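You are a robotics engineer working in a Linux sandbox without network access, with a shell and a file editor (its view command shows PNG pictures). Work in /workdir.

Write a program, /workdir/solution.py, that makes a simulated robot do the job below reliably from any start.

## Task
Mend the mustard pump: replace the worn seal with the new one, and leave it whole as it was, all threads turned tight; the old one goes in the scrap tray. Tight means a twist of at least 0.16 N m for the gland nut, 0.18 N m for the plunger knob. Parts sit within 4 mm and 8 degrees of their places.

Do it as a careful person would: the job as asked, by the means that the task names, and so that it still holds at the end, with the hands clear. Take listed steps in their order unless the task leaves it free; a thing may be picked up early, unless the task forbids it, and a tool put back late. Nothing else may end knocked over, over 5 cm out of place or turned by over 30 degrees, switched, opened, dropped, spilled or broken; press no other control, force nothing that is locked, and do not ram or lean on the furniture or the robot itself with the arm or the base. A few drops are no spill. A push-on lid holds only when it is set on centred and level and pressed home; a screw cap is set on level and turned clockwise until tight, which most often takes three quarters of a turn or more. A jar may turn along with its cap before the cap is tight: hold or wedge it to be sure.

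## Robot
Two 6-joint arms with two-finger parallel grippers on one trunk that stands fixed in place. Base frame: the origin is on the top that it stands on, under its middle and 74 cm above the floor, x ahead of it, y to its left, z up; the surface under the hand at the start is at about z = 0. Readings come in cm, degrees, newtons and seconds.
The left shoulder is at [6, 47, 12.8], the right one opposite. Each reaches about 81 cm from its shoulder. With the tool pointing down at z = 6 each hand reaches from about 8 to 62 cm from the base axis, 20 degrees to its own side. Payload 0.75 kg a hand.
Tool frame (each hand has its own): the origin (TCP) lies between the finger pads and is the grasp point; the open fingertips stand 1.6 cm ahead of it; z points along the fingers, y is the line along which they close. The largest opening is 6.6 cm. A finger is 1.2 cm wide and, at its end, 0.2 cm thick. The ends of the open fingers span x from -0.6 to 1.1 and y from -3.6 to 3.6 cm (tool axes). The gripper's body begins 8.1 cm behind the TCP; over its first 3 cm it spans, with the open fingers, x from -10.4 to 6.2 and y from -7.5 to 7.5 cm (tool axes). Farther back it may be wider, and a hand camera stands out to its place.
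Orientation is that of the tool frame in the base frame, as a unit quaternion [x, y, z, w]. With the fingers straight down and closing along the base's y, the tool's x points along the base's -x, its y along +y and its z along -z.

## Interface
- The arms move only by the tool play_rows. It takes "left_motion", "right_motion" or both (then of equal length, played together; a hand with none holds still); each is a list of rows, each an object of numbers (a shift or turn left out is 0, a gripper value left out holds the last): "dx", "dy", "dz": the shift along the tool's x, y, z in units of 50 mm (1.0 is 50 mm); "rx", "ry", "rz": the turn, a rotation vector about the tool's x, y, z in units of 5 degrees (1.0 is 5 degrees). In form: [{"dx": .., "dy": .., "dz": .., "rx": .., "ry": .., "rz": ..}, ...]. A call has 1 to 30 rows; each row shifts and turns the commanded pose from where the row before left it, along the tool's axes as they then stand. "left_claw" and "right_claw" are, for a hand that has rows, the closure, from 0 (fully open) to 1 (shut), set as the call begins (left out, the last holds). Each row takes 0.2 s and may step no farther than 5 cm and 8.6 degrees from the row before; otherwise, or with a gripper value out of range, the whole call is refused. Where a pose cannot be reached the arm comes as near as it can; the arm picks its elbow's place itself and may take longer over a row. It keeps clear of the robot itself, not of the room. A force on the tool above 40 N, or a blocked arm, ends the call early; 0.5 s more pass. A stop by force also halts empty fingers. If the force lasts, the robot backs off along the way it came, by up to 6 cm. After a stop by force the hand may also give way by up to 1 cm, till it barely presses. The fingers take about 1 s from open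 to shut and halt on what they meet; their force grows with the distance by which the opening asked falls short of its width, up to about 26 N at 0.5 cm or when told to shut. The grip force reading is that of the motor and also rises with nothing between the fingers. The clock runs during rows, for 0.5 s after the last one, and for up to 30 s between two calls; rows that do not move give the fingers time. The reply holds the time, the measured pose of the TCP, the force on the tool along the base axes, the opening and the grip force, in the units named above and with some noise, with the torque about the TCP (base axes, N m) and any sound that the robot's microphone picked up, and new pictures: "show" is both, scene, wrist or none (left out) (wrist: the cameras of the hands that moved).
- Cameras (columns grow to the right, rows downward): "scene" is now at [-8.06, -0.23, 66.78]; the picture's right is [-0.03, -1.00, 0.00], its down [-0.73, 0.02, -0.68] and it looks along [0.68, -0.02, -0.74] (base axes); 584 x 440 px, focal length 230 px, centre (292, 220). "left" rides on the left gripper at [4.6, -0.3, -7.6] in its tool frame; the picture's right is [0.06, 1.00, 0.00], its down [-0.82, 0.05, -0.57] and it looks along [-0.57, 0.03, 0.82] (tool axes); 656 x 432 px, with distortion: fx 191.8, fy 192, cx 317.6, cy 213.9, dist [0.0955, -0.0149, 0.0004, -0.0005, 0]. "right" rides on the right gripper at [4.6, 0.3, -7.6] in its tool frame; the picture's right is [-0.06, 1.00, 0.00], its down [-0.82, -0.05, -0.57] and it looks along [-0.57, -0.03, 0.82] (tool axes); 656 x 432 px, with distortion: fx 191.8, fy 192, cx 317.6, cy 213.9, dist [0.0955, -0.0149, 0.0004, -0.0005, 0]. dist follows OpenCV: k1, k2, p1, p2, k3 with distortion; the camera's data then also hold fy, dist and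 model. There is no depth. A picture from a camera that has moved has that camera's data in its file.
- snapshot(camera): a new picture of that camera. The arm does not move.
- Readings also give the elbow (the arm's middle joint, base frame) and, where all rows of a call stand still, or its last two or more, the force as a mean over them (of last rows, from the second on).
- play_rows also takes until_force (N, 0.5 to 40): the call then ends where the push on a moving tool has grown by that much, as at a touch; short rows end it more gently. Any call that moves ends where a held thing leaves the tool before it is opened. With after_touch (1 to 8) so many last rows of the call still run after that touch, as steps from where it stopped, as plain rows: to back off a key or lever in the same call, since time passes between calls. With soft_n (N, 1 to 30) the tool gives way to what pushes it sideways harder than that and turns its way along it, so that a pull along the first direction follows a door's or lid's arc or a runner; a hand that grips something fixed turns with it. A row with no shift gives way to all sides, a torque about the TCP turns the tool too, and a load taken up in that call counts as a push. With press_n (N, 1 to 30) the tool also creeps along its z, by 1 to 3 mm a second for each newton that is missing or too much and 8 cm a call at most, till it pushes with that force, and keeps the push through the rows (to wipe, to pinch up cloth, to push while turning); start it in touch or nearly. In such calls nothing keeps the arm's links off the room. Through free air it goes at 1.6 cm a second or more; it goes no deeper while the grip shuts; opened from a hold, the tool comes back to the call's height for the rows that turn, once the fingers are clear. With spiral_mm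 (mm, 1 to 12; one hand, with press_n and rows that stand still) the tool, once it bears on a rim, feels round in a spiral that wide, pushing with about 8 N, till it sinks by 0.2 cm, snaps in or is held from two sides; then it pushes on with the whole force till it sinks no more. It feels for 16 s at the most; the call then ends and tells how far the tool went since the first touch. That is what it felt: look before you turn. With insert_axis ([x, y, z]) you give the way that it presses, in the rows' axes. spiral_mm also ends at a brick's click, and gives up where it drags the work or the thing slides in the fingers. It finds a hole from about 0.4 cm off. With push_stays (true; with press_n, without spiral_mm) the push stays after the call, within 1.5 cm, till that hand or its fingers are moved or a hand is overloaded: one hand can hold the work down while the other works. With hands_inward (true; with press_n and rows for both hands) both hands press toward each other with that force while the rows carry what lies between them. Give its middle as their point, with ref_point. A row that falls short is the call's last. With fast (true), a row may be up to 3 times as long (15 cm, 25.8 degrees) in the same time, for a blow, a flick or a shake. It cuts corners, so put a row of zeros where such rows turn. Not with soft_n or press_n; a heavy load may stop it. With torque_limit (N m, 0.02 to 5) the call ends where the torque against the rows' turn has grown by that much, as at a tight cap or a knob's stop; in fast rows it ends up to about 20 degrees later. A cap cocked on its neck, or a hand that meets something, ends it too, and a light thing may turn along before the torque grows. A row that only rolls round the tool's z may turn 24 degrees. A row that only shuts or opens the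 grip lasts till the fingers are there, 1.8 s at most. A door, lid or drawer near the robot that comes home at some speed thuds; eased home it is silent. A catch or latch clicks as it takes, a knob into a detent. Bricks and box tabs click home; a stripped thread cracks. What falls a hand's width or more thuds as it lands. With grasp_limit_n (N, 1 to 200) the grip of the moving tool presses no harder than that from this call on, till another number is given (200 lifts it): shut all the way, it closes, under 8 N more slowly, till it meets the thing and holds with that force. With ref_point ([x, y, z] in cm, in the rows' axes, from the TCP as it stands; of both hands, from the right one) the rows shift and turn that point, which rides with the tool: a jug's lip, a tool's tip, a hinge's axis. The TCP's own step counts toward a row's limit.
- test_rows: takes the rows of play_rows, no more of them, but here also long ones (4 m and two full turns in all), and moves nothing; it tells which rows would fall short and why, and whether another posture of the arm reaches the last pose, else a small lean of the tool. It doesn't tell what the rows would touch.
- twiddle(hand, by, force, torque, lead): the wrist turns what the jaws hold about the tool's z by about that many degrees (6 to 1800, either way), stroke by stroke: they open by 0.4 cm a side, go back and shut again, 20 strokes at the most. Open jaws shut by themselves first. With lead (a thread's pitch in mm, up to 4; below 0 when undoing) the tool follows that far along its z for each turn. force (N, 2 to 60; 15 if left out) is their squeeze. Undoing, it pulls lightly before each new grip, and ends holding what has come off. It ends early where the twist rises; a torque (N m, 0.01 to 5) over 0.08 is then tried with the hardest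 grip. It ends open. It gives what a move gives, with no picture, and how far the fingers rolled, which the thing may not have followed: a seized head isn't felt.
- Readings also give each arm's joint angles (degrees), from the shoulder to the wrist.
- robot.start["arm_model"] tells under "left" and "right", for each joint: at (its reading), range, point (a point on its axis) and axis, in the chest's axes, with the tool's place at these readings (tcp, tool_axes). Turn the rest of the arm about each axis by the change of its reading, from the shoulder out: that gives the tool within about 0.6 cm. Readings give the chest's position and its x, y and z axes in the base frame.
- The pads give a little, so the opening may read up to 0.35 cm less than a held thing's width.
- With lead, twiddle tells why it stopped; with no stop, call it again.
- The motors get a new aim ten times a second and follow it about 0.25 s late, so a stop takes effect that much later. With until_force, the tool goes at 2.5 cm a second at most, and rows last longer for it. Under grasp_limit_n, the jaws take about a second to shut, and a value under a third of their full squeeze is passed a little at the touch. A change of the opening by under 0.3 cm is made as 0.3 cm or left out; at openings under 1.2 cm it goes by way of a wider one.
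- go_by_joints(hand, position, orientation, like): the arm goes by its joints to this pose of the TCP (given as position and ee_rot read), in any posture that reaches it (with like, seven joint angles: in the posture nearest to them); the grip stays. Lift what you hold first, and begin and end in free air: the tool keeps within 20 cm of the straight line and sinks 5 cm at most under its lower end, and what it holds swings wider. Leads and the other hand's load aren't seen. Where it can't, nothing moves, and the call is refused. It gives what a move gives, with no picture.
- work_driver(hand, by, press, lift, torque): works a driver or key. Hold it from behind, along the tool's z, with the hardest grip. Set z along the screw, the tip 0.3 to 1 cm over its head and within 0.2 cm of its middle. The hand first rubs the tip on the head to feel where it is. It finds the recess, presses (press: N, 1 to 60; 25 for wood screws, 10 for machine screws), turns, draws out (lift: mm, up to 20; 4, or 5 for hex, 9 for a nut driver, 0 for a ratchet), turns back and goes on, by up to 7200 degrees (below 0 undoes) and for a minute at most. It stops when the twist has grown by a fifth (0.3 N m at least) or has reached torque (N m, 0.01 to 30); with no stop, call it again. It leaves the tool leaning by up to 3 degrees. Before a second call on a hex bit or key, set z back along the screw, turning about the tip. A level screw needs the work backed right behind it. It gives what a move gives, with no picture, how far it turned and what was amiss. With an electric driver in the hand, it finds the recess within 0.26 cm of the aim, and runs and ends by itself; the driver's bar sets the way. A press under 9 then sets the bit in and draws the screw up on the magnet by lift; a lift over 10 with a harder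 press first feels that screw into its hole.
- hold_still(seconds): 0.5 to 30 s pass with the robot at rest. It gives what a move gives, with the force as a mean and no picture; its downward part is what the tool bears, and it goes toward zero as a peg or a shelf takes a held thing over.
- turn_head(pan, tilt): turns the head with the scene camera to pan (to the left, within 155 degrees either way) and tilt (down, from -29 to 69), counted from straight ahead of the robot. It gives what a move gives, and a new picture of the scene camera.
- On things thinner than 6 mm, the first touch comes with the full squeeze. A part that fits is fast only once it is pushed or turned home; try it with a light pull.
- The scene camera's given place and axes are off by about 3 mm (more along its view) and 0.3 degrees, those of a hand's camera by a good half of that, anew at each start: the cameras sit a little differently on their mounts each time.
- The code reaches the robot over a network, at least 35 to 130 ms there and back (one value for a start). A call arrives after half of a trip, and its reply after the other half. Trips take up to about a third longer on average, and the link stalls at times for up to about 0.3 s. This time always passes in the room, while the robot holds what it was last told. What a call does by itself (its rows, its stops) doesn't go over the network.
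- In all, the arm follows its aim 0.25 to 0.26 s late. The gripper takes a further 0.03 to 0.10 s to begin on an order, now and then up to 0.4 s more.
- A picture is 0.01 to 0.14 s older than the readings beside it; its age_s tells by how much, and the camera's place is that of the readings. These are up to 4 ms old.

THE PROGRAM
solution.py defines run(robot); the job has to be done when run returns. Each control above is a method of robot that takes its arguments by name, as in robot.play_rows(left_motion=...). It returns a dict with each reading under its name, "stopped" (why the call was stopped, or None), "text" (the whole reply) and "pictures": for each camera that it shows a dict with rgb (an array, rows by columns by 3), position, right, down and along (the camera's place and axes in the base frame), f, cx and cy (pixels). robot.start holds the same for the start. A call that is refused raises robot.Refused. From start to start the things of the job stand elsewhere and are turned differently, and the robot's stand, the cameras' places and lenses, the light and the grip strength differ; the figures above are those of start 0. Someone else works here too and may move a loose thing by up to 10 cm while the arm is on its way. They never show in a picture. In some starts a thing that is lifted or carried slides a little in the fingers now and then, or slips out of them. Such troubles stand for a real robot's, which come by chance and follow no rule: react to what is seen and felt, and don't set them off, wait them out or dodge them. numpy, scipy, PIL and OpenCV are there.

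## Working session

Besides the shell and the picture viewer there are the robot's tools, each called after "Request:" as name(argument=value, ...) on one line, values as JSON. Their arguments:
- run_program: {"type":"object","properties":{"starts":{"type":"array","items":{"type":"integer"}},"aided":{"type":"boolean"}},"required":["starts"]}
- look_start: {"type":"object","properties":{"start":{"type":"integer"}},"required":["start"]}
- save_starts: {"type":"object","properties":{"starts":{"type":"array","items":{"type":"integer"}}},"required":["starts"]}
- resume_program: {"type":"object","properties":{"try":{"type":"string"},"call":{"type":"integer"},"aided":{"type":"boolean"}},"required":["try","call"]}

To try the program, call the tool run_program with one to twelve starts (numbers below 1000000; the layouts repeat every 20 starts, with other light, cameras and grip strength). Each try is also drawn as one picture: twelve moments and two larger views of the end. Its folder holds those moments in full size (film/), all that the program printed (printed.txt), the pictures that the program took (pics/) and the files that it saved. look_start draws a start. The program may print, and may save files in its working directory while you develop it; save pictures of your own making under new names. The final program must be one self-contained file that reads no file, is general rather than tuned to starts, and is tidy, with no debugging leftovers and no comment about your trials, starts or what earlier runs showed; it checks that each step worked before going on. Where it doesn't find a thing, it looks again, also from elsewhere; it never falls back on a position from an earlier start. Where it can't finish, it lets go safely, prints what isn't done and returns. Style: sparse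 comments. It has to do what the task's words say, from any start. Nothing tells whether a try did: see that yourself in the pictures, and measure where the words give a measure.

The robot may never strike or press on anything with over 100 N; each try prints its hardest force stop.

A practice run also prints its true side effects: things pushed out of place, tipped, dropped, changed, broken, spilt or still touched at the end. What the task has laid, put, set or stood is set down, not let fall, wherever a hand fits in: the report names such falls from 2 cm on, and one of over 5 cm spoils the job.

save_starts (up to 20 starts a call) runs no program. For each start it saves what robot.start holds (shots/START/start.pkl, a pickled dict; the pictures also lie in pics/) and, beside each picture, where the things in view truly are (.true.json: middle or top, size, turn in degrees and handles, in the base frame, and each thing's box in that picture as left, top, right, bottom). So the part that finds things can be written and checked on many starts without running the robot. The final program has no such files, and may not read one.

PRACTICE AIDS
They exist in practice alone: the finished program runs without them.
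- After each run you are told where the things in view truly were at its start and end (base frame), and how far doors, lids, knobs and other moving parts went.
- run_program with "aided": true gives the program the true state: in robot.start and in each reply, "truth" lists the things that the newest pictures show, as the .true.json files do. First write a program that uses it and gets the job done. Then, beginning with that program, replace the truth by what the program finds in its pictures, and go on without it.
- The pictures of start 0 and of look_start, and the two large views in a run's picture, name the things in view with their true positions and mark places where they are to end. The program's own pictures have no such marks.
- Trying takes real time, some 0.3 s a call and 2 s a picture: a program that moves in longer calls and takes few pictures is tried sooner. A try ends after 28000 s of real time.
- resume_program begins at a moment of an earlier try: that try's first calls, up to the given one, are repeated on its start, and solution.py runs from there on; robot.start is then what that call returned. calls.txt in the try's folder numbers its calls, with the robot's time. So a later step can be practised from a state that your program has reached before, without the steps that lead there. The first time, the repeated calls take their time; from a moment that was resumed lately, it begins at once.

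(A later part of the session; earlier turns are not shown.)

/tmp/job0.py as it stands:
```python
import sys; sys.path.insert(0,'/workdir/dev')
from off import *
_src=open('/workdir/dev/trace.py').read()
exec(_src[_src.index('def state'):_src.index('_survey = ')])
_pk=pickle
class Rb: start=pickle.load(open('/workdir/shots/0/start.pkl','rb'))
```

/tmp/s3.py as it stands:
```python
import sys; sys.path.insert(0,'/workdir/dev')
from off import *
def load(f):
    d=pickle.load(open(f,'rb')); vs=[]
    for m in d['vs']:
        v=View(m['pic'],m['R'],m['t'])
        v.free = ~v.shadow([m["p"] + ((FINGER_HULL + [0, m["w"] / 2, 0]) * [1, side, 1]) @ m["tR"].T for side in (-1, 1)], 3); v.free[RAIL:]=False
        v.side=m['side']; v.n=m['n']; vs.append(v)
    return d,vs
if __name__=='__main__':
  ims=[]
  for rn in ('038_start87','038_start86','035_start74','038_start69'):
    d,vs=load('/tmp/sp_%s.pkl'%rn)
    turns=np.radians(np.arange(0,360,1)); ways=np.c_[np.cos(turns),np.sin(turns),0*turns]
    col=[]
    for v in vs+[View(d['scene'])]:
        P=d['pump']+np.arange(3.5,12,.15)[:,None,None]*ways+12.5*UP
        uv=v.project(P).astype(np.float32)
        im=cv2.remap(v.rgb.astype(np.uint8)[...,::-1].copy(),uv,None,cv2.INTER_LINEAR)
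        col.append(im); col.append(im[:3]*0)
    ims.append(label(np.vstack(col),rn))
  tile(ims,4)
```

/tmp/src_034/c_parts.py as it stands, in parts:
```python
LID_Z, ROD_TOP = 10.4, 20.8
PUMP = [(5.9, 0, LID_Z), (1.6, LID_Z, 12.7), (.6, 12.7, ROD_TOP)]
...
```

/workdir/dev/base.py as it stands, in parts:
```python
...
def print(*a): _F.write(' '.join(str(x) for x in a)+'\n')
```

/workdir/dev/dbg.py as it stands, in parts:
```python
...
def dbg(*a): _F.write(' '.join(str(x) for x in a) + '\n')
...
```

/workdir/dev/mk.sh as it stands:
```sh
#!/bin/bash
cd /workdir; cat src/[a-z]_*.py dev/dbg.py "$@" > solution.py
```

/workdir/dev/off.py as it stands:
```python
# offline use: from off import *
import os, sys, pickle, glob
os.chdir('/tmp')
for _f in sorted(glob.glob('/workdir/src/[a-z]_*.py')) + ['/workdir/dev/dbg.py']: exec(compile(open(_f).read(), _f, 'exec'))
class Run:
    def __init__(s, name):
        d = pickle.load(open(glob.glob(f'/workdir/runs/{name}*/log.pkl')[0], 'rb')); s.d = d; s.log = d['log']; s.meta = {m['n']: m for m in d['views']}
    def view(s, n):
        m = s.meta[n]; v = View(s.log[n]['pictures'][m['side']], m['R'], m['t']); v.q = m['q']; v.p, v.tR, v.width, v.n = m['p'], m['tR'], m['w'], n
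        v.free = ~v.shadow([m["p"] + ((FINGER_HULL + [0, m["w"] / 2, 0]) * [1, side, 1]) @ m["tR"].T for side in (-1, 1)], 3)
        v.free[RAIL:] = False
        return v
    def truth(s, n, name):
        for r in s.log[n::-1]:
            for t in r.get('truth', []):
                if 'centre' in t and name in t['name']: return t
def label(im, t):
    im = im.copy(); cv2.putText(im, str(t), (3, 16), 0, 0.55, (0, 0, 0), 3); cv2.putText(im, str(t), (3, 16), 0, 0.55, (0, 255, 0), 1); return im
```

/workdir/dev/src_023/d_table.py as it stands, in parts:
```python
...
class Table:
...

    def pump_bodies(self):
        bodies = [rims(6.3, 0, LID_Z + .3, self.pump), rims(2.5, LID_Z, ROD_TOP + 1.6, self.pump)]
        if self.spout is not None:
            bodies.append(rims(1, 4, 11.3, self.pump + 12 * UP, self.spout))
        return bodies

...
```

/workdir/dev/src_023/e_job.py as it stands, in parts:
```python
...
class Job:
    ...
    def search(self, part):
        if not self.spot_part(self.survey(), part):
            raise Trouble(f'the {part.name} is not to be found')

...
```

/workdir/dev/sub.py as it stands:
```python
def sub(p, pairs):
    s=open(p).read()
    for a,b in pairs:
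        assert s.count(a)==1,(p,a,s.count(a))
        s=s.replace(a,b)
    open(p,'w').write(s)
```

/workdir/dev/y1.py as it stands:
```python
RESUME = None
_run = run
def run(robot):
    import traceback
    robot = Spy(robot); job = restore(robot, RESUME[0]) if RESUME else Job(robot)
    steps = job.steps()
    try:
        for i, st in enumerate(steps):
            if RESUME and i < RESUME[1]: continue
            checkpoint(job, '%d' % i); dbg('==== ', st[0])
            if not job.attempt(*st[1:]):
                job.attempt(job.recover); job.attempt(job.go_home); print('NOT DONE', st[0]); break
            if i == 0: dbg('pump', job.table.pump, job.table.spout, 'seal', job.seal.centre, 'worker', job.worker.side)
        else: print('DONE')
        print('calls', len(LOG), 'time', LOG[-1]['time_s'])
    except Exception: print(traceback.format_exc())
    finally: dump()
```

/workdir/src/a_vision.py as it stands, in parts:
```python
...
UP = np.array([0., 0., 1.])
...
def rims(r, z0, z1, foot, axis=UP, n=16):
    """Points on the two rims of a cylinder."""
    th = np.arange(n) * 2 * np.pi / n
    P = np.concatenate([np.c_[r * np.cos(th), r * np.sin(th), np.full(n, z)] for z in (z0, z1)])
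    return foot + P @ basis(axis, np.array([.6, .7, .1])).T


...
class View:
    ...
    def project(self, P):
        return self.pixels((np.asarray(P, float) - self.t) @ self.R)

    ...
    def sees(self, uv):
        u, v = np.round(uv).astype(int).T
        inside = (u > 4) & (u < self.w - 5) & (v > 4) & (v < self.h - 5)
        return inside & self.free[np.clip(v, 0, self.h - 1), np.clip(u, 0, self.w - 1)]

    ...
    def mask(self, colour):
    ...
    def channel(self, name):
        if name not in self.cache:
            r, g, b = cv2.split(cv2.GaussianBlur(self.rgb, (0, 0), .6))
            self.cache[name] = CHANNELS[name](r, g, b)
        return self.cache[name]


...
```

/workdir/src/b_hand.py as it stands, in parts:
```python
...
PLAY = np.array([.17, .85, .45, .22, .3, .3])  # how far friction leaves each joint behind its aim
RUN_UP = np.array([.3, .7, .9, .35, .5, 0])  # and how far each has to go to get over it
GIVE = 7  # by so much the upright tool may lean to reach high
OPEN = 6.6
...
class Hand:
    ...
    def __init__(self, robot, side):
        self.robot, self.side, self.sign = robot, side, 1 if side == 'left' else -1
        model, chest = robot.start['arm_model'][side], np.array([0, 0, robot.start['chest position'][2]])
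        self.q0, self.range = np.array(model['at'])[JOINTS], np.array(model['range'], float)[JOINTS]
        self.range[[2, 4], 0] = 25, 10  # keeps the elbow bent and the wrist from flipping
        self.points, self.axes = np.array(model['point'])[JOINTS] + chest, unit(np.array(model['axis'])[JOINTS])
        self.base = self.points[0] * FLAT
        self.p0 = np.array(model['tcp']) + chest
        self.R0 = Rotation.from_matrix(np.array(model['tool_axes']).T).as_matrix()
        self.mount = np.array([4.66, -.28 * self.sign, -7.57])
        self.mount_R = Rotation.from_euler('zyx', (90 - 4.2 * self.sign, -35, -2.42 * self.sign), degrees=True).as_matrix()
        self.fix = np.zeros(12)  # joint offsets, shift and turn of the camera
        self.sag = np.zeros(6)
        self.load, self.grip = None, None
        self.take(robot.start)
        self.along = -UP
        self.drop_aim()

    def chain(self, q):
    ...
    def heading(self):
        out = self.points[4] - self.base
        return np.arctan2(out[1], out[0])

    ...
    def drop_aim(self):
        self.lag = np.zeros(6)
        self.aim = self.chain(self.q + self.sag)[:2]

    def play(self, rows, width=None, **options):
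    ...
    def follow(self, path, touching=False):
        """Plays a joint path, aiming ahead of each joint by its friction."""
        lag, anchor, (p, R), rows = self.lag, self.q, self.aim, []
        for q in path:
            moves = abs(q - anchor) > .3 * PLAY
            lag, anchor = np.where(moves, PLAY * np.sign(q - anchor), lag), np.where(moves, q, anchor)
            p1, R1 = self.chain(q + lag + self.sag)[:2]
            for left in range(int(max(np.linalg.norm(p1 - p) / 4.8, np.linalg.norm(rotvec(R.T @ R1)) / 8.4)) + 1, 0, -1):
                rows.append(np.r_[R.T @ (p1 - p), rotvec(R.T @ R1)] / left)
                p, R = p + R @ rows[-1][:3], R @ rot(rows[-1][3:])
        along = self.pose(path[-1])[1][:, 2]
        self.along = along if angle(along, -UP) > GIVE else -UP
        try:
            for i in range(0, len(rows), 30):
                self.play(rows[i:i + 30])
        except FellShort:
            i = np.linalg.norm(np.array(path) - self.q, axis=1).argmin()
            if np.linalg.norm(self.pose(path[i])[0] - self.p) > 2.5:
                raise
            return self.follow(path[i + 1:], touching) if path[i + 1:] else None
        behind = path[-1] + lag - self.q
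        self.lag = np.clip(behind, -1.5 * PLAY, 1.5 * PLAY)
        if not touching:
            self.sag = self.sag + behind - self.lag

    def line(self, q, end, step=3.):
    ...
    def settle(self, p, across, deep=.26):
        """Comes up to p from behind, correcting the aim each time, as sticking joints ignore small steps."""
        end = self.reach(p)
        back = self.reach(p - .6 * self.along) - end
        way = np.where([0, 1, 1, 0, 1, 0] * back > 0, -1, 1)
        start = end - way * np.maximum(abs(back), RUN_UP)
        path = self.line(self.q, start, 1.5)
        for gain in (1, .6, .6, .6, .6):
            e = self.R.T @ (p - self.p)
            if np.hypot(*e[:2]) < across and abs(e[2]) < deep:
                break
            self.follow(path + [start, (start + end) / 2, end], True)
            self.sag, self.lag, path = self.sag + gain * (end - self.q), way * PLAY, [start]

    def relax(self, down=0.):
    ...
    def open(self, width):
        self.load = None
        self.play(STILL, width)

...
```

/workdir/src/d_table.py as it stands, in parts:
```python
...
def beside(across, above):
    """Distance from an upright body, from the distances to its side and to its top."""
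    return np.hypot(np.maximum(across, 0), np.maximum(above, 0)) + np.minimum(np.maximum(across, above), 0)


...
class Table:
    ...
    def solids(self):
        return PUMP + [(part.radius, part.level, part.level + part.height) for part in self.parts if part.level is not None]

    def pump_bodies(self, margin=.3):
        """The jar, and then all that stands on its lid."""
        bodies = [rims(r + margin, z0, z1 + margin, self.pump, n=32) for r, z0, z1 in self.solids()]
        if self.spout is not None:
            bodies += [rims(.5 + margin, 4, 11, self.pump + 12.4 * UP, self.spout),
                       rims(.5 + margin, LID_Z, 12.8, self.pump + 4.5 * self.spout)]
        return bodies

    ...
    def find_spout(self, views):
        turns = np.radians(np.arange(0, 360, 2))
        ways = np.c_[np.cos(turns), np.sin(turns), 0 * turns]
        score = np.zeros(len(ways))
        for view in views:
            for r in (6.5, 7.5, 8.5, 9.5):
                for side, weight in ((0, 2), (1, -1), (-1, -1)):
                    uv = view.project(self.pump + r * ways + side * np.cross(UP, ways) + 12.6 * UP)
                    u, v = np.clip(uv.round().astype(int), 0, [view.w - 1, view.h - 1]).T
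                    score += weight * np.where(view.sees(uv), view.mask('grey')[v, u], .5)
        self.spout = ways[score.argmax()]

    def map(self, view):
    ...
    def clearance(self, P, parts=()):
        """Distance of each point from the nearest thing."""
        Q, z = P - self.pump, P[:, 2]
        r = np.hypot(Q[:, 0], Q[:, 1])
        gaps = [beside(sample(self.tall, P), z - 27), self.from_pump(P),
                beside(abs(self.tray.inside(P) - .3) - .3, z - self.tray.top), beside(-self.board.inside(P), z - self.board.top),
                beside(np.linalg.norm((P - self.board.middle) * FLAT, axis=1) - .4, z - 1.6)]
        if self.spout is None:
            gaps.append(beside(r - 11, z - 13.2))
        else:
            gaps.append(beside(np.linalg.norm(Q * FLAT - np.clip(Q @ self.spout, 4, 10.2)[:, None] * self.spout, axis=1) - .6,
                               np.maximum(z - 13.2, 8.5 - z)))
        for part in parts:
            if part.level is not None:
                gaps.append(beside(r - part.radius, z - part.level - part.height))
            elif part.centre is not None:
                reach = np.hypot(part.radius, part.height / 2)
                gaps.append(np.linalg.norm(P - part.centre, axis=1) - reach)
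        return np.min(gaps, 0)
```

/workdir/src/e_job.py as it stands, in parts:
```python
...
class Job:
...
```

```bash
cd /workdir; cp -r src /tmp/src_038; cat > /tmp/e1.py <<'E'
import sys; sys.path.insert(0,'/workdir/dev')
from sub import sub
sub('/workdir/src/d_table.py',[
("""        turns = np.radians(np.arange(0, 360, 2))
        ways = np.c_[np.cos(turns), np.sin(turns), 0 * turns]
        score = np.zeros(len(ways))
        for view in views:
            for r in (6.5, 7.5, 8.5, 9.5):
                for side, weight in ((0, 2), (1, -1), (-1, -1)):
                    uv = view.project(self.pump + r * ways + side * np.cross(UP, ways) + 12.6 * UP)
                    u, v = np.clip(uv.round().astype(int), 0, [view.w - 1, view.h - 1]).T
                    score += weight * np.where(view.sees(uv), view.mask('grey')[v, u], .5)
        self.spout = ways[score.argmax()]
""",
"""        \"\"\"Finds the way in which a thin grey stripe leads out from the lid, if one stands out.\"\"\"
        ways, score = np.array([heading(turn) for turn in range(0, 360, 2)]), 0
        for view in views:
            for r in np.arange(6.5, 10, .5):
                uv = [view.project(self.pump + r * ways + side * np.cross(UP, ways) + SPOUT_Z * UP) for side in (0, .9, -.9)]
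                middle, *sides = (map_coordinates(view.channel('grey'), u.T[::-1], order=1, mode='nearest') for u in uv)
                score = score + np.clip(middle - np.maximum(*sides), 0, 3) * view.sees(uv[0])
        best = ways[score.argmax()]
        if score.max() > 2 * score[ways @ best < .95].max():
            self.spout = best
"""),
("def pump_bodies(self, margin=.3):","def pump_bodies(self):"),
("""        bodies = [rims(r + margin, z0, z1 + margin, self.pump, n=32) for r, z0, z1 in self.solids()]
        if self.spout is not None:
            bodies += [rims(.5 + margin, 4, 11, self.pump + 12.4 * UP, self.spout),
                       rims(.5 + margin, LID_Z, 12.8, self.pump + 4.5 * self.spout)]
""","""        bodies = [rims(r + .3, z0, z1 + .3, self.pump, n=32) for r, z0, z1 in self.solids()]
        if self.spout is not None:
            bodies += [rims(.8, 4, 10.6, self.pump + SPOUT_Z * UP, self.spout),
                       rims(.8, LID_Z, SPOUT_Z + .5, self.pump + 4.5 * self.spout),
                       rims(.8, 9, SPOUT_Z, self.pump + 10 * self.spout)]
"""),
("""            gaps.append(beside(r - 11, z - 13.2))
""","""            gaps.append(beside(r - 11, z - SPOUT_Z - 1))
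"""),
("np.maximum(z - 13.2, 8.5 - z)","np.maximum(z - SPOUT_Z - 1, 8.5 - z)"),
])
sub('/workdir/src/c_parts.py',[("LID_Z, ROD_TOP = 10.4, 20.8","LID_Z, SPOUT_Z, ROD_TOP = 10.4, 11.8, 20.8")])
sub('/workdir/src/b_hand.py',[
("""        self.sag = np.zeros(6)
        self.load, self.grip""","""        self.load, self.grip"""),
("""        self.lag = np.zeros(6)
        self.aim = self.chain(self.q + self.sag)[:2]
""","""        \"\"\"Begins afresh from where the hand is, as the robot does after a stop.\"\"\"
        self.lag, self.sag, self.aim = np.zeros(6), np.zeros(6), self.chain(self.q)[:2]

    def trail(self, lag, sag):
        \"\"\"Notes how far the joints are behind the aim; more than they can sag is put down to the reckoning of the aim.\"\"\"
        self.lag, self.sag = lag, sag / max(1, abs(sag).max() / SAG)
        (p0, R0), (p1, R1) = self.chain(self.q + sag)[:2], self.chain(self.q + self.sag)[:2]
        self.aim = self.aim[0] + p1 - p0, R1 @ R0.T @ self.aim[1]
"""),
("""        behind = path[-1] + lag - self.q
        self.lag = np.clip(behind, -1.5 * PLAY, 1.5 * PLAY)
        if not touching:
            self.sag = self.sag + behind - self.lag
""","""        behind = path[-1] + lag - self.q
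        lag = np.clip(behind, -1.5 * PLAY, 1.5 * PLAY)
        self.trail(lag, self.sag if touching else self.sag + behind - lag)
"""),
("""            self.sag, self.lag, path = self.sag + gain * (end - self.q), way * PLAY, [start]
""","""            self.trail(way * PLAY, self.sag + gain * (end - self.q))
            path = [start]
"""),
("GIVE = 7 ","SAG = 2.5\nGIVE = 7 "),
])
E
python3 /tmp/e1.py; cat > /tmp/s5.py <<'E'
import sys; sys.path.insert(0,'/workdir/dev')
import pickle,glob,numpy as np
np.set_printoptions(precision=1,suppress=True,linewidth=200)
for d in ('038_start62','038_start44','038_start80','038_start93','038_start86'):
    print(d)
    for i in range(1,12):
        try: cp=pickle.load(open(f'/workdir/runs/{d}/cp_{i}.pkl','rb'))
        except Exception as e: continue
        print('  ',i,[h['sag'] for h in cp['hands']])
E
python3 /tmp/s5.py
```

```text
038_start62
   1 [array([-0.1, -0.1,  0.6, -0. , -0.4,  0.1]), array([ 0. ,  0. , -0.3,  0.4, -0. ,  0. ])]
   2 [array([-0.2,  0. , -0.4,  0.3,  0.2, -0.7]), array([ 0. ,  0. , -0.3,  0.4, -0. ,  0. ])]
   3 [array([-0. , -0.1, -0.4, -0.2, -0.1, -0.3]), array([ 0. ,  0. , -0.3,  0.4, -0. ,  0. ])]
   4 [array([-0.5, -0.9, -0.2,  0.7,  0.6, -1.2]), array([ 0. ,  0. , -0.3,  0.4, -0. ,  0. ])]
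   5 [array([ 0.2,  0.1, -1.5, -0.2,  0.9, -0.6]), array([ 0. ,  0. , -0.3,  0.4, -0. ,  0. ])]
   6 [array([-0.5,  0.1, -0.9, -0.2,  0.8, -0.6]), array([ 0. ,  0. , -0.3,  0.4, -0. ,  0. ])]
   7 [array([-0.2,  0.2, -1. ,  0.3,  0.7, -0.6]), array([-0.3, -1.1, -0.3,  0.4,  0.2, -0.3])]
   8 [array([-0.7,  0.7, -3.6,  0.5,  0.8, -0.8]), array([-0.3, -1.1, -0.3,  0.4,  0.2, -0.3])]
   9 [array([ -1.3,   5.3, -16.2,   0.5,   7.2,  -1.5]), array([-0.3, -1.1, -0.3,  0.4,  0.2, -0.3])]
038_start44
   1 [array([-0.1, -0.3,  0.9,  0.1, -0.6,  0.1]), array([ 1.1,  0. , -0.4, -0.6,  0.3,  0.8])]
   2 [array([-0.1, -0.2,  0.3,  0.1, -0.3, -0.2]), array([ 1.1,  0. , -0.4, -0.6,  0.3,  0.8])]
   3 [array([-0.1, -0.1, -0.1, -0. , -0. , -0.2]), array([ 1.1,  0. , -0.4, -0.6,  0.3,  0.8])]
   4 [array([-0.2, -0.3, -0.2, -0.2,  0.3, -0.6]), array([ 1.1,  0. , -0.4, -0.6,  0.3,  0.8])]
   5 [array([-0.4, -0.5,  0.1,  0.8,  0.3, -0.9]), array([ 1.1,  0. , -0.4, -0.6,  0.3,  0.8])]
   6 [array([-0.3, -0. , -0.5, -0.3,  0.6, -0.6]), array([ 1.1,  0. , -0.4, -0.6,  0.3,  0.8])]
   7 [array([-0.2, -1. , -0.2,  0.1, -0. , -0.3]), array([ 1. , -0.3, -0.4, -0.5,  0.2,  0.9])]
   8 [array([-0.2, -0.4, -0.5,  0. ,  0.5, -0.5]), array([ 1. , -0.3, -0.4, -0.5,  0.2,  0.9])]
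   9 [array([-0.2,  0.7, -5.1,  0.2,  3.3, -2. ]), array([ 1. , -0.3, -0.4, -0.5,  0.2,  0.9])]
   10 [array([-0. ,  1.3, -7.9,  0.1,  4.8, -3.8]), array([ 1. , -0.3, -0.4, -0.5,  0.2,  0.9])]
   11 [array([-0.2,  0.5, -8. ,  0.4,  4.3, -4.6]), array([ 1. , -0.3, -0.4, -0.5,  0.2,  0.9])]
038_start80
   1 [array([ 0.1,  0. , -0.2,  0.2, -0.1, -0.1]), array([ 0. , -0.4,  0.8, -0. , -0.3,  0.1])]
   2 [array([ 0.1,  0. , -0.2,  0.2, -0.1, -0.1]), array([ 0.1, -0. ,  0.2,  0.4, -0.4, -0. ])]
   3 [array([ 0.1,  0. , -0.2,  0.2, -0.1, -0.1]), array([-0. , -0.3,  0.4, -0. , -0.4,  0.3])]
   4 [array([ 0.1,  0. , -0.2,  0.2, -0.1, -0.1]), array([ 0.3,  0.2, -0.1,  0.4,  0.2,  0.5])]
   5 [array([ 0.1,  0. , -0.2,  0.2, -0.1, -0.1]), array([ 0.3, -0.1, -0.4,  0.7,  0.3,  0.1])]
   6 [array([-0.1, -1. , -0.3,  0.6,  0.5, -0.3]), array([ 0.4, -0.9,  0.1, -0.4, -0. ,  1. ])]
   7 [array([-0.1, -0.7, -0.3,  0.3,  0.5, -0.3]), array([-0.1, -1.3,  1.1,  0.1, -0.6,  0.5])]
   8 [array([-0.1, -0.7, -0.3,  0.3,  0.5, -0.3]), array([-0.1, -1.7,  2. ,  0.3, -1. ,  0.7])]
   9 [array([-0.1, -0.7, -0.3,  0.3,  0.5, -0.3]), array([-0.4, -1.7, -2.1,  0.4,  1.7,  1.1])]
   10 [array([-0.1, -0.7, -0.3,  0.3,  0.5, -0.3]), array([-0.4, -1.4, -2.2,  0.3,  1.8,  1.5])]
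   11 [array([-0.1, -0.7, -0.3,  0.3,  0.5, -0.3]), array([-0.4, -2. , -0.2,  0.3,  0. ,  2.1])]
038_start93
   1 [array([-0.1,  0. ,  0. ,  0.4, -0.1,  0. ]), array([ 0. ,  0. ,  0. , -0. , -0.2, -0.1])]
   2 [array([-0.1,  0. ,  0. ,  0.4, -0.1,  0. ]), array([ 0.3, -0.1,  0.3,  0.2, -0.7,  0.8])]
   3 [array([-0.1,  0. ,  0. ,  0.4, -0.1,  0. ]), array([ 0.2, -0.4,  0.5,  0. , -0.2,  0.6])]
   4 [array([-0.1,  0. ,  0. ,  0.4, -0.1,  0. ]), array([ 0.4,  0. , -1.3,  1. ,  0.9,  0.8])]
   5 [array([-0.1,  0. ,  0. ,  0.4, -0.1,  0. ]), array([ 0.3, -0.3, -0.8,  0.6,  0.7,  1. ])]
   6 [array([ 0. , -0.7, -0.1,  0.7, -0.2, -0.4]), array([ 0.3, -0.7,  0. , -0.6,  0.5,  1.3])]
   7 [array([-0. , -0.7, -0.3,  0.4,  0.2, -0.2]), array([ 0. , -0.2, -0.1,  0.1,  0.2,  1.3])]
   8 [array([-0. , -0.7, -0.3,  0.4,  0.2, -0.2]), array([ 0.1, -0.2, -0.2,  0. ,  0.1,  1.4])]
   9 [array([-0. , -0.7, -0.3,  0.4,  0.2, -0.2]), array([ 0.1, -0.8, -2.3,  0.1,  2.1,  1.5])]
   10 [array([-0. , -0.7, -0.3,  0.4,  0.2, -0.2]), array([ 0.6, -0.3, -2. ,  0.1,  1.9,  1.7])]
   11 [array([-0. , -0.7, -0.3,  0.4,  0.2, -0.2]), array([ 0.2, -0.6, -0.3, -0.1,  0.4,  2.4])]
038_start86
   1 [array([-0.2, -0.3,  0.2,  0.1, -0.1, -0.2]), array([ 0. ,  0. , -0.3,  0.3,  0. ,  0. ])]
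   2 [array([-0. ,  0. , -0.2,  0.1, -0. , -0.7]), array([ 0. ,  0. , -0.3,  0.3,  0. ,  0. ])]
   3 [array([ 0. , -0.3, -0.2, -0.3, -0.2, -0.5]), array([ 0. ,  0. , -0.3,  0.3,  0. ,  0. ])]
   4 [array([-0.4, -0.4, -0.4,  0.2,  0.2, -1.2]), array([ 0. ,  0. , -0.3,  0.3,  0. ,  0. ])]
   5 [array([-0.4, -0.7, -0. ,  0.3,  0.1, -1.4]), array([ 0. ,  0. , -0.3,  0.3,  0. ,  0. ])]
   6 [array([-0.8, -0.4, -0.7, -0.1,  0.4, -1.3]), array([ 0. ,  0. , -0.3,  0.3,  0. ,  0. ])]
   7 [array([-0.1, -0.3, -2. ,  0.2,  1.4, -0.9]), array([ 0. ,  0. , -0.3,  0.3,  0. ,  0. ])]
   8 [array([-0.3, -0.7, -1.5,  0.3,  1.2, -0.9]), array([ 0. ,  0. , -0.3,  0.3,  0. ,  0. ])]
   9 [array([-0.4,  0.4, -7. ,  0.4,  4.6, -2.3]), array([ 0. ,  0. , -0.3,  0.3,  0. ,  0. ])]
   10 [array([-0.5,  2.6, -9.7,  0.5,  5.8, -2.3]), array([ 0. ,  0. , -0.3,  0.3,  0. ,  0. ])]
   11 [array([ -0.5,   2.3, -10.5,   0.3,   5.9,  -2.5]), array([ 0. ,  0. , -0.3,  0.3,  0. ,  0. ])]
```

```bash
cd /workdir; dev/mk.sh dev/trace.py dev/y1.py; cd /tmp; python3 -c "
exec(open('/tmp/job0.py').read())
j=Job(Rb); h=j.hands[0]; print(h.sag,h.aim[0]); h.trail(np.zeros(6),np.array([0,1,-8,0,4,0.])); print(h.sag,h.aim[0])
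from s3 import load
d,vs=load('/tmp/sp_038_start87.pkl'); j.table.pump=d['pump']; j.table.find_spout(vs[-5:]); print(j.table.spout, len(j.table.pump_bodies()))
"
```

```text
[0. 0. 0. 0. 0. 0.] [30.08 47.04 33.43]
[ 0.    0.31 -2.5   0.    1.25  0.  ] [30.05 47.04 31.09]
[-1.  0.  0.] 11
```

Request:
run_program(starts=[62,84,87,102,104,107,106,114,115,117,101,119], aided=true)

```text
start 62: the program ran to its end; ended at 1101 s after 530 calls; force stops 0; side effects: none; picture: runs/039_start62/film.png
truly, at the start (base frame, cm): new seal middle [34.2, -11.4, 0.5], turned 93.0 degrees; return spring middle [29.5, 2.0, 17.3], turned -90.0 degrees; gland nut middle [29.5, 2.0, 13.4], turned -90.0 degrees; plunger knob middle [29.5, 2.0, 20.4], turned -90.0 degrees; scrap tray top [26.5, 30.0, 0.4], turned -90.0 degrees; mustard pump middle [27.3, 2.0, 10.4], turned -90.0 degrees; scrap tray middle [26.5, 30.0, 1.3], turned -90.0 degrees; peg board middle [26.5, -22.0, 0.8], turned -90.0 degrees; leaflet middle [63.1, -29.5, 13.3], turned -85.0 degrees
truly, at the end (base frame, cm): return spring middle [29.6, 2.1, 17.3], turned -35.0 degrees; gland nut middle [29.5, 2.1, 13.4], turned -74.0 degrees; plunger knob middle [29.5, 2.1, 20.4], turned -97.0 degrees; worn seal middle [26.7, 29.7, 0.9], turned -26.0 degrees; scrap tray top [26.5, 30.0, 0.4], turned -90.0 degrees; scrap tray middle [26.5, 30.0, 1.3], turned -90.0 degrees; peg board middle [26.5, -22.0, 0.8], turned -90.0 degrees
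DONE
calls 531 time 1100.8

start 84: the program ran to its end; ended at 1127 s after 570 calls; force stops 0; side effects: none; picture: runs/039_start84/film.png
truly, at the start (base frame, cm): new seal middle [17.8, -15.2, 0.5], turned -150.0 degrees; return spring middle [29.5, 2.0, 17.3], turned -90.0 degrees; gland nut middle [29.5, 2.0, 13.4], turned -90.0 degrees; plunger knob middle [29.5, 2.0, 20.4], turned -90.0 degrees; scrap tray top [26.5, 30.0, 0.4], turned -90.0 degrees; mustard pump middle [27.3, 2.0, 10.4], turned -90.0 degrees; leaflet middle [46.3, -34.8, 13.3], turned -78.0 degrees; scrap tray middle [26.5, 30.0, 1.3], turned -90.0 degrees; peg board middle [26.5, -22.0, 0.8], turned -90.0 degrees
truly, at the end (base frame, cm): return spring middle [28.3, 2.1, 17.3], turned -46.0 degrees; gland nut middle [28.2, 2.4, 13.4], turned -49.0 degrees; plunger knob middle [28.2, 2.4, 20.4], turned -118.0 degrees; worn seal middle [27.0, 30.1, 0.9], turned -28.0 degrees; scrap tray top [26.5, 30.0, 0.4], turned -90.0 degrees; leaflet middle [46.3, -34.8, 13.3], turned -78.0 degrees; scrap tray middle [26.5, 30.0, 1.3], turned -90.0 degrees; peg board middle [26.5, -22.0, 0.8], turned -90.0 degrees
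DONE
calls 571 time 1126.8

start 87: the program ran to its end; ended at 995 s after 514 calls; force stops 0; side effects: none; picture: runs/039_start87/film.png
truly, at the start (base frame, cm): new seal middle [22.8, -29.5, 0.5], turned 41.0 degrees; return spring middle [29.5, 2.0, 17.3], turned -90.0 degrees; gland nut middle [29.5, 2.0, 13.4], turned -90.0 degrees; plunger knob middle [29.5, 2.0, 20.4], turned -90.0 degrees; scrap tray top [26.5, 30.0, 0.4], turned -90.0 degrees; mustard pump middle [27.3, 2.0, 10.4], turned -90.0 degrees; scrap tray middle [26.5, 30.0, 1.3], turned -90.0 degrees; peg board middle [26.5, -22.0, 0.8], turned -90.0 degrees; leaflet middle [62.4, -27.9, 13.3], turned -88.0 degrees
truly, at the end (base frame, cm): return spring middle [29.3, 2.0, 17.3], turned -26.0 degrees; gland nut middle [29.3, 2.1, 13.4], turned -61.0 degrees; plunger knob middle [29.3, 2.1, 20.4], turned -97.0 degrees; worn seal middle [26.6, 29.5, 0.9], turned -26.0 degrees; scrap tray top [26.5, 30.0, 0.4], turned -90.0 degrees; scrap tray middle [26.5, 30.0, 1.3], turned -90.0 degrees; peg board middle [26.5, -22.0, 0.8], turned -90.0 degrees
DONE
calls 515 time 994.9

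start 102: the program ran to its end; ended at 985 s after 493 calls; force stops 0; side effects: none; picture: runs/039_start102/film.png
truly, at the start (base frame, cm): new seal middle [34.2, -11.4, 0.5], turned 93.0 degrees; return spring middle [29.5, 2.0, 17.3], turned -90.0 degrees; gland nut middle [29.5, 2.0, 13.4], turned -90.0 degrees; plunger knob middle [29.5, 2.0, 20.4], turned -90.0 degrees; scrap tray top [26.5, 30.0, 0.4], turned -90.0 degrees; mustard pump middle [27.3, 2.0, 10.4], turned -90.0 degrees; scrap tray middle [26.5, 30.0, 1.3], turned -90.0 degrees; peg board middle [26.5, -22.0, 0.8], turned -90.0 degrees; leaflet middle [63.1, -29.5, 13.3], turned -85.0 degrees
truly, at the end (base frame, cm): return spring middle [29.3, 2.1, 17.3], turned -27.0 degrees; gland nut middle [29.2, 2.0, 13.4], turned -12.0 degrees; plunger knob middle [29.2, 2.0, 20.4], turned -90.0 degrees; worn seal middle [26.8, 30.0, 0.9], turned -28.0 degrees; scrap tray top [26.5, 30.0, 0.4], turned -90.0 degrees; scrap tray middle [26.5, 30.0, 1.3], turned -90.0 degrees; peg board middle [26.5, -22.0, 0.8], turned -90.0 degrees
DONE
calls 494 time 984.7

start 104: the program ran to its end; ended at 963 s after 482 calls; force stops 0; side effects: none; picture: runs/039_start104/film.png
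truly, at the start (base frame, cm): new seal middle [17.8, -15.2, 0.5], turned -150.0 degrees; return spring middle [29.5, 2.0, 17.3], turned -90.0 degrees; gland nut middle [29.5, 2.0, 13.4], turned -90.0 degrees; plunger knob middle [29.5, 2.0, 20.4], turned -90.0 degrees; scrap tray top [26.5, 30.0, 0.4], turned -90.0 degrees; mustard pump middle [27.3, 2.0, 10.4], turned -90.0 degrees; peg board middle [26.5, -22.0, 0.8], turned -90.0 degrees; scrap tray middle [26.5, 30.0, 1.3], turned -90.0 degrees; leaflet middle [46.3, -34.8, 13.3], turned -78.0 degrees
truly, at the end (base frame, cm): return spring middle [29.1, 2.0, 17.3], turned -33.0 degrees; gland nut middle [28.9, 2.0, 13.4], turned -82.0 degrees; plunger knob middle [28.9, 2.0, 20.4], turned -102.0 degrees; worn seal middle [26.7, 30.2, 0.9], turned -31.0 degrees; scrap tray top [26.5, 30.0, 0.4], turned -90.0 degrees; leaflet middle [46.3, -34.8, 13.3], turned -78.0 degrees; scrap tray middle [26.5, 30.0, 1.3], turned -90.0 degrees; peg board middle [26.5, -22.0, 0.8], turned -90.0 degrees
DONE
calls 483 time 962.6

start 107: the program ran to its end; ended at 992 s after 486 calls; force stops 0; side effects: none; picture: runs/039_start107/film.png
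truly, at the start (base frame, cm): new seal middle [22.8, -29.5, 0.5], turned 41.0 degrees; return spring middle [29.5, 2.0, 17.3], turned -90.0 degrees; gland nut middle [29.5, 2.0, 13.4], turned -90.0 degrees; plunger knob middle [29.5, 2.0, 20.4], turned -90.0 degrees; scrap tray top [26.5, 30.0, 0.4], turned -90.0 degrees; mustard pump middle [27.3, 2.0, 10.4], turned -90.0 degrees; peg board middle [26.5, -22.0, 0.8], turned -90.0 degrees; scrap tray middle [26.5, 30.0, 1.3], turned -90.0 degrees
truly, at the end (base frame, cm): return spring middle [29.4, 2.1, 17.3], turned -23.0 degrees; gland nut middle [29.4, 2.1, 13.4], turned -72.0 degrees; plunger knob middle [29.5, 2.1, 20.4], turned -90.0 degrees; worn seal middle [26.8, 30.3, 0.9], turned -25.0 degrees; scrap tray top [26.5, 30.0, 0.4], turned -90.0 degrees; scrap tray middle [26.5, 30.0, 1.3], turned -90.0 degrees; peg board middle [26.5, -22.0, 0.8], turned -90.0 degrees
DONE
calls 487 time 992.3

start 106: the program ran to its end; ended at 959 s after 482 calls; force stops 0; side effects: none; picture: runs/039_start106/film.png
truly, at the start (base frame, cm): new seal middle [34.7, -3.4, 0.5], turned -117.0 degrees; return spring middle [24.5, 2.0, 17.3], turned -90.0 degrees; gland nut middle [24.5, 2.0, 13.4], turned -90.0 degrees; plunger knob middle [24.5, 2.0, 20.4], turned -90.0 degrees; scrap tray top [21.5, 30.0, 0.4], turned -90.0 degrees; mustard pump middle [22.3, 2.0, 10.4], turned -90.0 degrees; scrap tray middle [21.5, 30.0, 1.3], turned -90.0 degrees; leaflet middle [52.2, -29.9, 13.3], turned -105.0 degrees; peg board middle [21.5, -22.0, 0.8], turned -90.0 degrees
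truly, at the end (base frame, cm): return spring middle [24.4, 1.9, 17.3], turned -12.0 degrees; gland nut middle [24.4, 2.0, 13.4], turned -73.0 degrees; plunger knob middle [24.4, 2.0, 20.4], turned -102.0 degrees; worn seal middle [21.0, 29.5, 0.9], turned -17.0 degrees; scrap tray top [21.5, 30.0, 0.4], turned -90.0 degrees; scrap tray middle [21.5, 30.0, 1.3], turned -90.0 degrees; leaflet middle [52.2, -29.9, 13.3], turned -105.0 degrees; peg board middle [21.5, -22.0, 0.8], turned -90.0 degrees
DONE
calls 483 time 959.2

start 114: the program ran to its end; ended at 927 s after 480 calls; force stops 0; side effects: none; picture: runs/039_start114/film.png
truly, at the start (base frame, cm): new seal middle [26.4, -28.0, 0.5], turned -176.0 degrees; return spring middle [29.5, 7.0, 17.3], turned -90.0 degrees; gland nut middle [29.5, 7.0, 13.4], turned -90.0 degrees; plunger knob middle [29.5, 7.0, 20.4], turned -90.0 degrees; scrap tray top [26.5, 35.0, 0.4], turned -90.0 degrees; mustard pump middle [27.3, 7.0, 10.4], turned -90.0 degrees; scrap tray middle [26.5, 35.0, 1.3], turned -90.0 degrees; peg board middle [26.5, -17.0, 0.8], turned -90.0 degrees
truly, at the end (base frame, cm): return spring middle [29.3, 7.0, 17.3], turned -30.0 degrees; gland nut middle [29.4, 6.9, 13.4], turned -84.0 degrees; plunger knob middle [29.4, 6.9, 20.4], turned -92.0 degrees; worn seal middle [27.1, 34.5, 0.9], turned -26.0 degrees; scrap tray top [26.6, 35.0, 0.4], turned -90.0 degrees; scrap tray middle [26.6, 35.0, 1.3], turned -90.0 degrees; peg board middle [26.5, -17.0, 0.8], turned -90.0 degrees
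DONE
calls 481 time 926.7

start 115: the program ran to its end; ended at 886 s after 451 calls; force stops 0; side effects: none; picture: runs/039_start115/film.png
truly, at the start (base frame, cm): new seal middle [15.1, -3.0, 0.5], turned -73.0 degrees; return spring middle [29.5, 7.0, 17.3], turned -90.0 degrees; gland nut middle [29.5, 7.0, 13.4], turned -90.0 degrees; plunger knob middle [29.5, 7.0, 20.4], turned -90.0 degrees; scrap tray top [26.5, 35.0, 0.4], turned -90.0 degrees; scrap tray middle [26.5, 35.0, 1.3], turned -90.0 degrees; mustard pump middle [27.3, 7.0, 10.4], turned -90.0 degrees; peg board middle [26.5, -17.0, 0.8], turned -90.0 degrees
truly, at the end (base frame, cm): return spring middle [29.8, 7.1, 17.3], turned -22.0 degrees; gland nut middle [29.6, 7.0, 13.4], turned -50.0 degrees; plunger knob middle [29.6, 7.0, 20.4], turned -113.0 degrees; worn seal middle [26.9, 34.3, 0.9], turned -28.0 degrees; scrap tray top [26.5, 35.0, 0.4], turned -90.0 degrees; scrap tray middle [26.5, 35.0, 1.3], turned -90.0 degrees; peg board middle [26.5, -17.0, 0.8], turned -90.0 degrees
DONE
calls 452 time 886.5

start 117: the program ran to its end; ended at 1019 s after 528 calls; force stops 0; side effects: none; picture: runs/039_start117/film.png
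truly, at the start (base frame, cm): new seal middle [8.1, -29.2, 0.5], turned -45.0 degrees; return spring middle [19.5, -3.0, 17.3], turned -90.0 degrees; gland nut middle [19.5, -3.0, 13.4], turned -90.0 degrees; plunger knob middle [19.5, -3.0, 20.4], turned -90.0 degrees; scrap tray top [16.5, 25.0, 0.4], turned -90.0 degrees; leaflet middle [49.6, -23.2, 13.3], turned -74.0 degrees; mustard pump middle [17.3, -3.0, 10.4], turned -90.0 degrees; peg board middle [16.5, -27.0, 0.8], turned -90.0 degrees; scrap tray middle [16.5, 25.0, 1.3], turned -90.0 degrees
truly, at the end (base frame, cm): gland nut middle [19.6, -3.1, 13.4], turned -46.0 degrees; plunger knob middle [19.6, -3.1, 20.4], turned -58.0 degrees; worn seal middle [16.5, 25.1, 0.9], turned -86.0 degrees; scrap tray top [16.5, 25.0, 0.4], turned -90.0 degrees; peg board middle [16.5, -27.0, 0.8], turned -90.0 degrees; leaflet middle [49.6, -23.2, 13.3], turned -74.0 degrees; scrap tray middle [16.5, 25.0, 1.3], turned -90.0 degrees
Trouble: the plunger knob slipped from the fingers
DONE
calls 529 time 1019.1

start 101: the program ran to its end; ended at 1018 s after 499 calls; force stops 0; side effects: none; picture: runs/039_start101/film.png
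truly, at the start (base frame, cm): new seal middle [12.9, -19.4, 0.5], turned 132.0 degrees; return spring middle [29.5, -3.0, 17.3], turned -90.0 degrees; gland nut middle [29.5, -3.0, 13.4], turned -90.0 degrees; plunger knob middle [29.5, -3.0, 20.4], turned -90.0 degrees; scrap tray top [26.5, 25.0, 0.4], turned -90.0 degrees; mustard pump middle [27.3, -3.0, 10.4], turned -90.0 degrees; peg board middle [26.5, -27.0, 0.8], turned -90.0 degrees; scrap tray middle [26.5, 25.0, 1.3], turned -90.0 degrees
truly, at the end (base frame, cm): return spring middle [29.7, -3.4, 17.3], turned -9.0 degrees; gland nut middle [29.6, -3.3, 13.4], turned -58.0 degrees; plunger knob middle [29.6, -3.3, 20.4], turned -93.0 degrees; worn seal middle [26.3, 25.3, 0.9], turned 35.0 degrees; scrap tray top [26.5, 24.9, 0.4], turned -90.0 degrees; peg board middle [26.5, -27.0, 0.8], turned -90.0 degrees; scrap tray middle [26.5, 24.9, 1.3], turned -90.0 degrees
DONE
calls 500 time 1017.6

start 119: the program ran to its end; ended at 958 s after 493 calls; force stops 0; side effects: none; picture: runs/039_start119/film.png
truly, at the start (base frame, cm): new seal middle [6.6, -26.3, 0.5], turned 27.0 degrees; return spring middle [24.5, 2.0, 17.3], turned -90.0 degrees; gland nut middle [24.5, 2.0, 13.4], turned -90.0 degrees; plunger knob middle [24.5, 2.0, 20.4], turned -90.0 degrees; scrap tray top [21.5, 30.0, 0.4], turned -90.0 degrees; mustard pump middle [22.3, 2.0, 10.4], turned -90.0 degrees; scrap tray middle [21.5, 30.0, 1.3], turned -90.0 degrees; peg board middle [21.5, -22.0, 0.8], turned -90.0 degrees
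truly, at the end (base frame, cm): return spring middle [24.4, 2.0, 17.3], turned -8.0 degrees; gland nut middle [24.3, 2.0, 13.4], turned -60.0 degrees; plunger knob middle [24.3, 2.0, 20.4], turned -80.0 degrees; worn seal middle [21.5, 29.2, 0.9], turned -17.0 degrees; scrap tray top [21.5, 30.0, 0.4], turned -90.0 degrees; scrap tray middle [21.5, 30.0, 1.3], turned -90.0 degrees; peg board middle [21.5, -22.0, 0.8], turned -90.0 degrees
DONE
calls 494 time 957.5
```

```bash
cd /workdir; cat > /tmp/t1.py <<'E'
import sys,re,pickle,glob,numpy as np
for d in sorted(glob.glob('/workdir/runs/%s_*'%sys.argv[1])):
    L=pickle.load(open(d+'/log.pkl','rb'))['log']; txt=open(d+'/dbg.txt').read()
    side=re.search(r'worker (\w+)',txt).group(1); line=d[-12:]+' '+side[0]
    for m in re.finditer(r'(\d+) t\d+ tighten\(\) -> (\w+)',txt):
        n=int(m.group(1)); tw=[L[i][side+'_torque'][2] for i in range(n-8,n+1)]
        line+=' | %s %s'%(m.group(2)[0],' '.join('%.2f'%x for x in tw[-6:]))
    pumps=[t for r in L for t in r.get('truth',[]) if t['name']=='mustard pump']
    line+=' | pump %s %s'%(pumps[-1]['centre'][:2],pumps[-1]['yaw']) if pumps else ''
    line+=' astray %d feel %d'%(txt.count('ASTRAY'),txt.count(' feel'))
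    print(line)
E
python3 /tmp/t1.py 039; grep -h "!!" runs/039_*/dbg.txt | sort | uniq -c; grep -h ASTRAY runs/039_*/dbg.txt | cut -c1-160 | head -40
```

```text
039_start101 r | T 0.23 0.27 0.33 0.32 0.38 0.05 | T 0.29 0.20 0.18 0.24 0.31 0.02 | pump [27.4, -3.2] -93.0 astray 0 feel 2
039_start102 l | T 0.03 -0.05 -0.03 0.32 0.37 0.01 | T 0.30 0.28 0.34 0.35 0.37 0.00 | pump [27.0, 2.0] -92.0 astray 1 feel 2
039_start104 l | T 0.04 0.24 0.31 0.33 0.34 0.02 | T 0.30 0.30 0.33 0.28 0.29 0.05 | pump [26.6, 2.2] -97.0 astray 0 feel 1
039_start106 l | T -0.05 0.00 0.22 0.28 0.35 0.02 | T 0.35 0.33 0.36 0.36 0.40 0.03 | pump [22.1, 2.1] -91.0 astray 1 feel 2
039_start107 l | T -0.22 0.22 0.29 0.29 0.36 0.03 | T 0.32 0.34 0.33 0.35 0.38 0.00 | pump [27.2, 2.1] -90.0 astray 2 feel 4
039_start114 l | T 0.04 0.00 0.00 0.04 0.38 -0.01 | T 0.32 0.28 0.29 0.33 0.32 0.02 | pump [27.2, 7.0] -92.0 astray 0 feel 1
039_start115 l | T -0.02 0.00 0.20 0.32 0.36 0.01 | T 0.29 0.32 0.32 0.33 0.37 0.01 | pump [27.3, 7.0] -90.0 astray 1 feel 3
039_start117 r | T -0.02 -0.21 0.28 0.27 0.34 0.05 | T 0.26 0.30 0.31 0.29 0.38 -0.01 | pump [17.3, -3.0] -91.0 astray 1 feel 1
039_start119 l | T 0.13 0.21 0.25 0.29 0.34 -0.03 | T 0.23 0.29 0.28 0.29 0.37 0.00 | pump [22.1, 2.1] -92.0 astray 2 feel 2
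/039_start62 l | T 0.00 -0.20 0.16 0.33 0.35 0.03 | T 0.26 0.29 0.33 0.34 0.36 -0.01 | pump [27.2, 2.5] -99.0 astray 1 feel 3
/039_start84 l | T -0.01 0.02 0.32 0.33 0.35 0.07 | F 0.23 0.21 0.27 0.28 0.26 0.04 | T 0.33 0.34 0.32 0.31 0.40 -0.02 | pump [26.0, 2.8] -101.0 astray 4 feel 2
/039_start87 l | T -0.19 0.24 0.28 0.29 0.35 0.00 | T 0.23 0.34 0.34 0.32 0.45 0.04 | pump [27.1, 2.2] -92.0 astray 4 feel 1
      1  !! put_on: the plunger knob slipped from the fingers
      1 !! install: the plunger knob slipped from the fingers
 261 ASTRAY [-0.28 -0.8  -1.61] at [29.36  1.39 22.99] sag [-0.46  0.   -1.43  0.    1.75  0.  ] elbow 31
 482 ASTRAY [-1.09  0.89 -0.53] at [24.91 47.89 32.47] sag [ 1.59  1.24 -1.93 -0.77  0.09 -0.58] elbow 97
   236 ASTRAY [-0.22  0.29 -1.56] at [16.48 -4.13  1.94] sag [ 0.    0.53  0.83  0.39 -0.15 -0.85] elbow 66
 486 ASTRAY [-1.07  0.71 -0.23] at [24.93 47.71 32.77] sag [ 1.57  1.37 -1.97 -1.1   0.25 -0.87] elbow 97
 253 ASTRAY [ 0.19 -0.35 -1.34] at [29.55  7.07 23.26] sag [ 0.    0.   -1.35  0.    1.78  0.  ] elbow 58
    524 ASTRAY [ 1.04  0.39 -0.58] at [ 27.04 -46.61  32.42] sag [ 0.73 -0.03  0.   -0.9   0.74  2.15] elbow 95
   239 ASTRAY [ 0.09  0.04 -1.38] at [14.95 -8.79  2.29] sag [ 0.15 -0.57  0.22  0.34 -0.16 -0.73] elbow 47
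 493 ASTRAY [-0.94  0.71 -0.39] at [25.06 47.71 32.61] sag [ 1.4   1.02 -1.66 -0.75  0.43 -0.63] elbow 97
 530 ASTRAY [-0.81  0.85 -0.7 ] at [25.19 47.85 32.3 ] sag [ 1.63  1.4  -2.5  -0.73  0.25 -0.06] elbow 98
  93 ASTRAY [ 0.23 -0.2  -1.24] at [29.88  1.92 20.16] sag [-0.08 -1.39  2.5  -0.01 -1.49 -0.04] elbow 43
   112 ASTRAY [-0.04  0.18 -1.32] at [29.65  2.3  16.18] sag [-0.08 -0.06  0.83 -0.02 -0.59 -0.08] elbow 55
     252 ASTRAY [-0.05 -0.25 -1.31] at [25.95 46.75 31.69] sag [ 0.24 -0.08 -1.36 -0.5   0.16 -0.17] elbow 98
 570 ASTRAY [-1.1   0.85 -0.67] at [24.9  47.85 32.33] sag [ 1.51  1.4  -2.5  -0.81  0.21 -0.35] elbow 98
 19 ASTRAY [-0.04 -0.07 -1.39] at [29.6   1.92 23.61] sag [ 0.19 -0.17  0.5  -0.06 -0.62  0.06] elbow 31
 298 ASTRAY [-1.04 -0.79 -1.47] at [28.39  1.52 23.13] sag [-1.19  0.    0.    0.    0.    0.  ] elbow 31
  299 ASTRAY [ 0.08 -0.07 -1.27] at [29.    6.71 23.73] sag [-1.19 -0.94  0.   -0.09 -0.11  0.  ] elbow 54
 514 ASTRAY [-1.22  0.56 -0.57] at [24.78 47.56 32.43] sag [ 1.11  1.83 -2.5  -0.86  0.   -1.07] elbow 98
```

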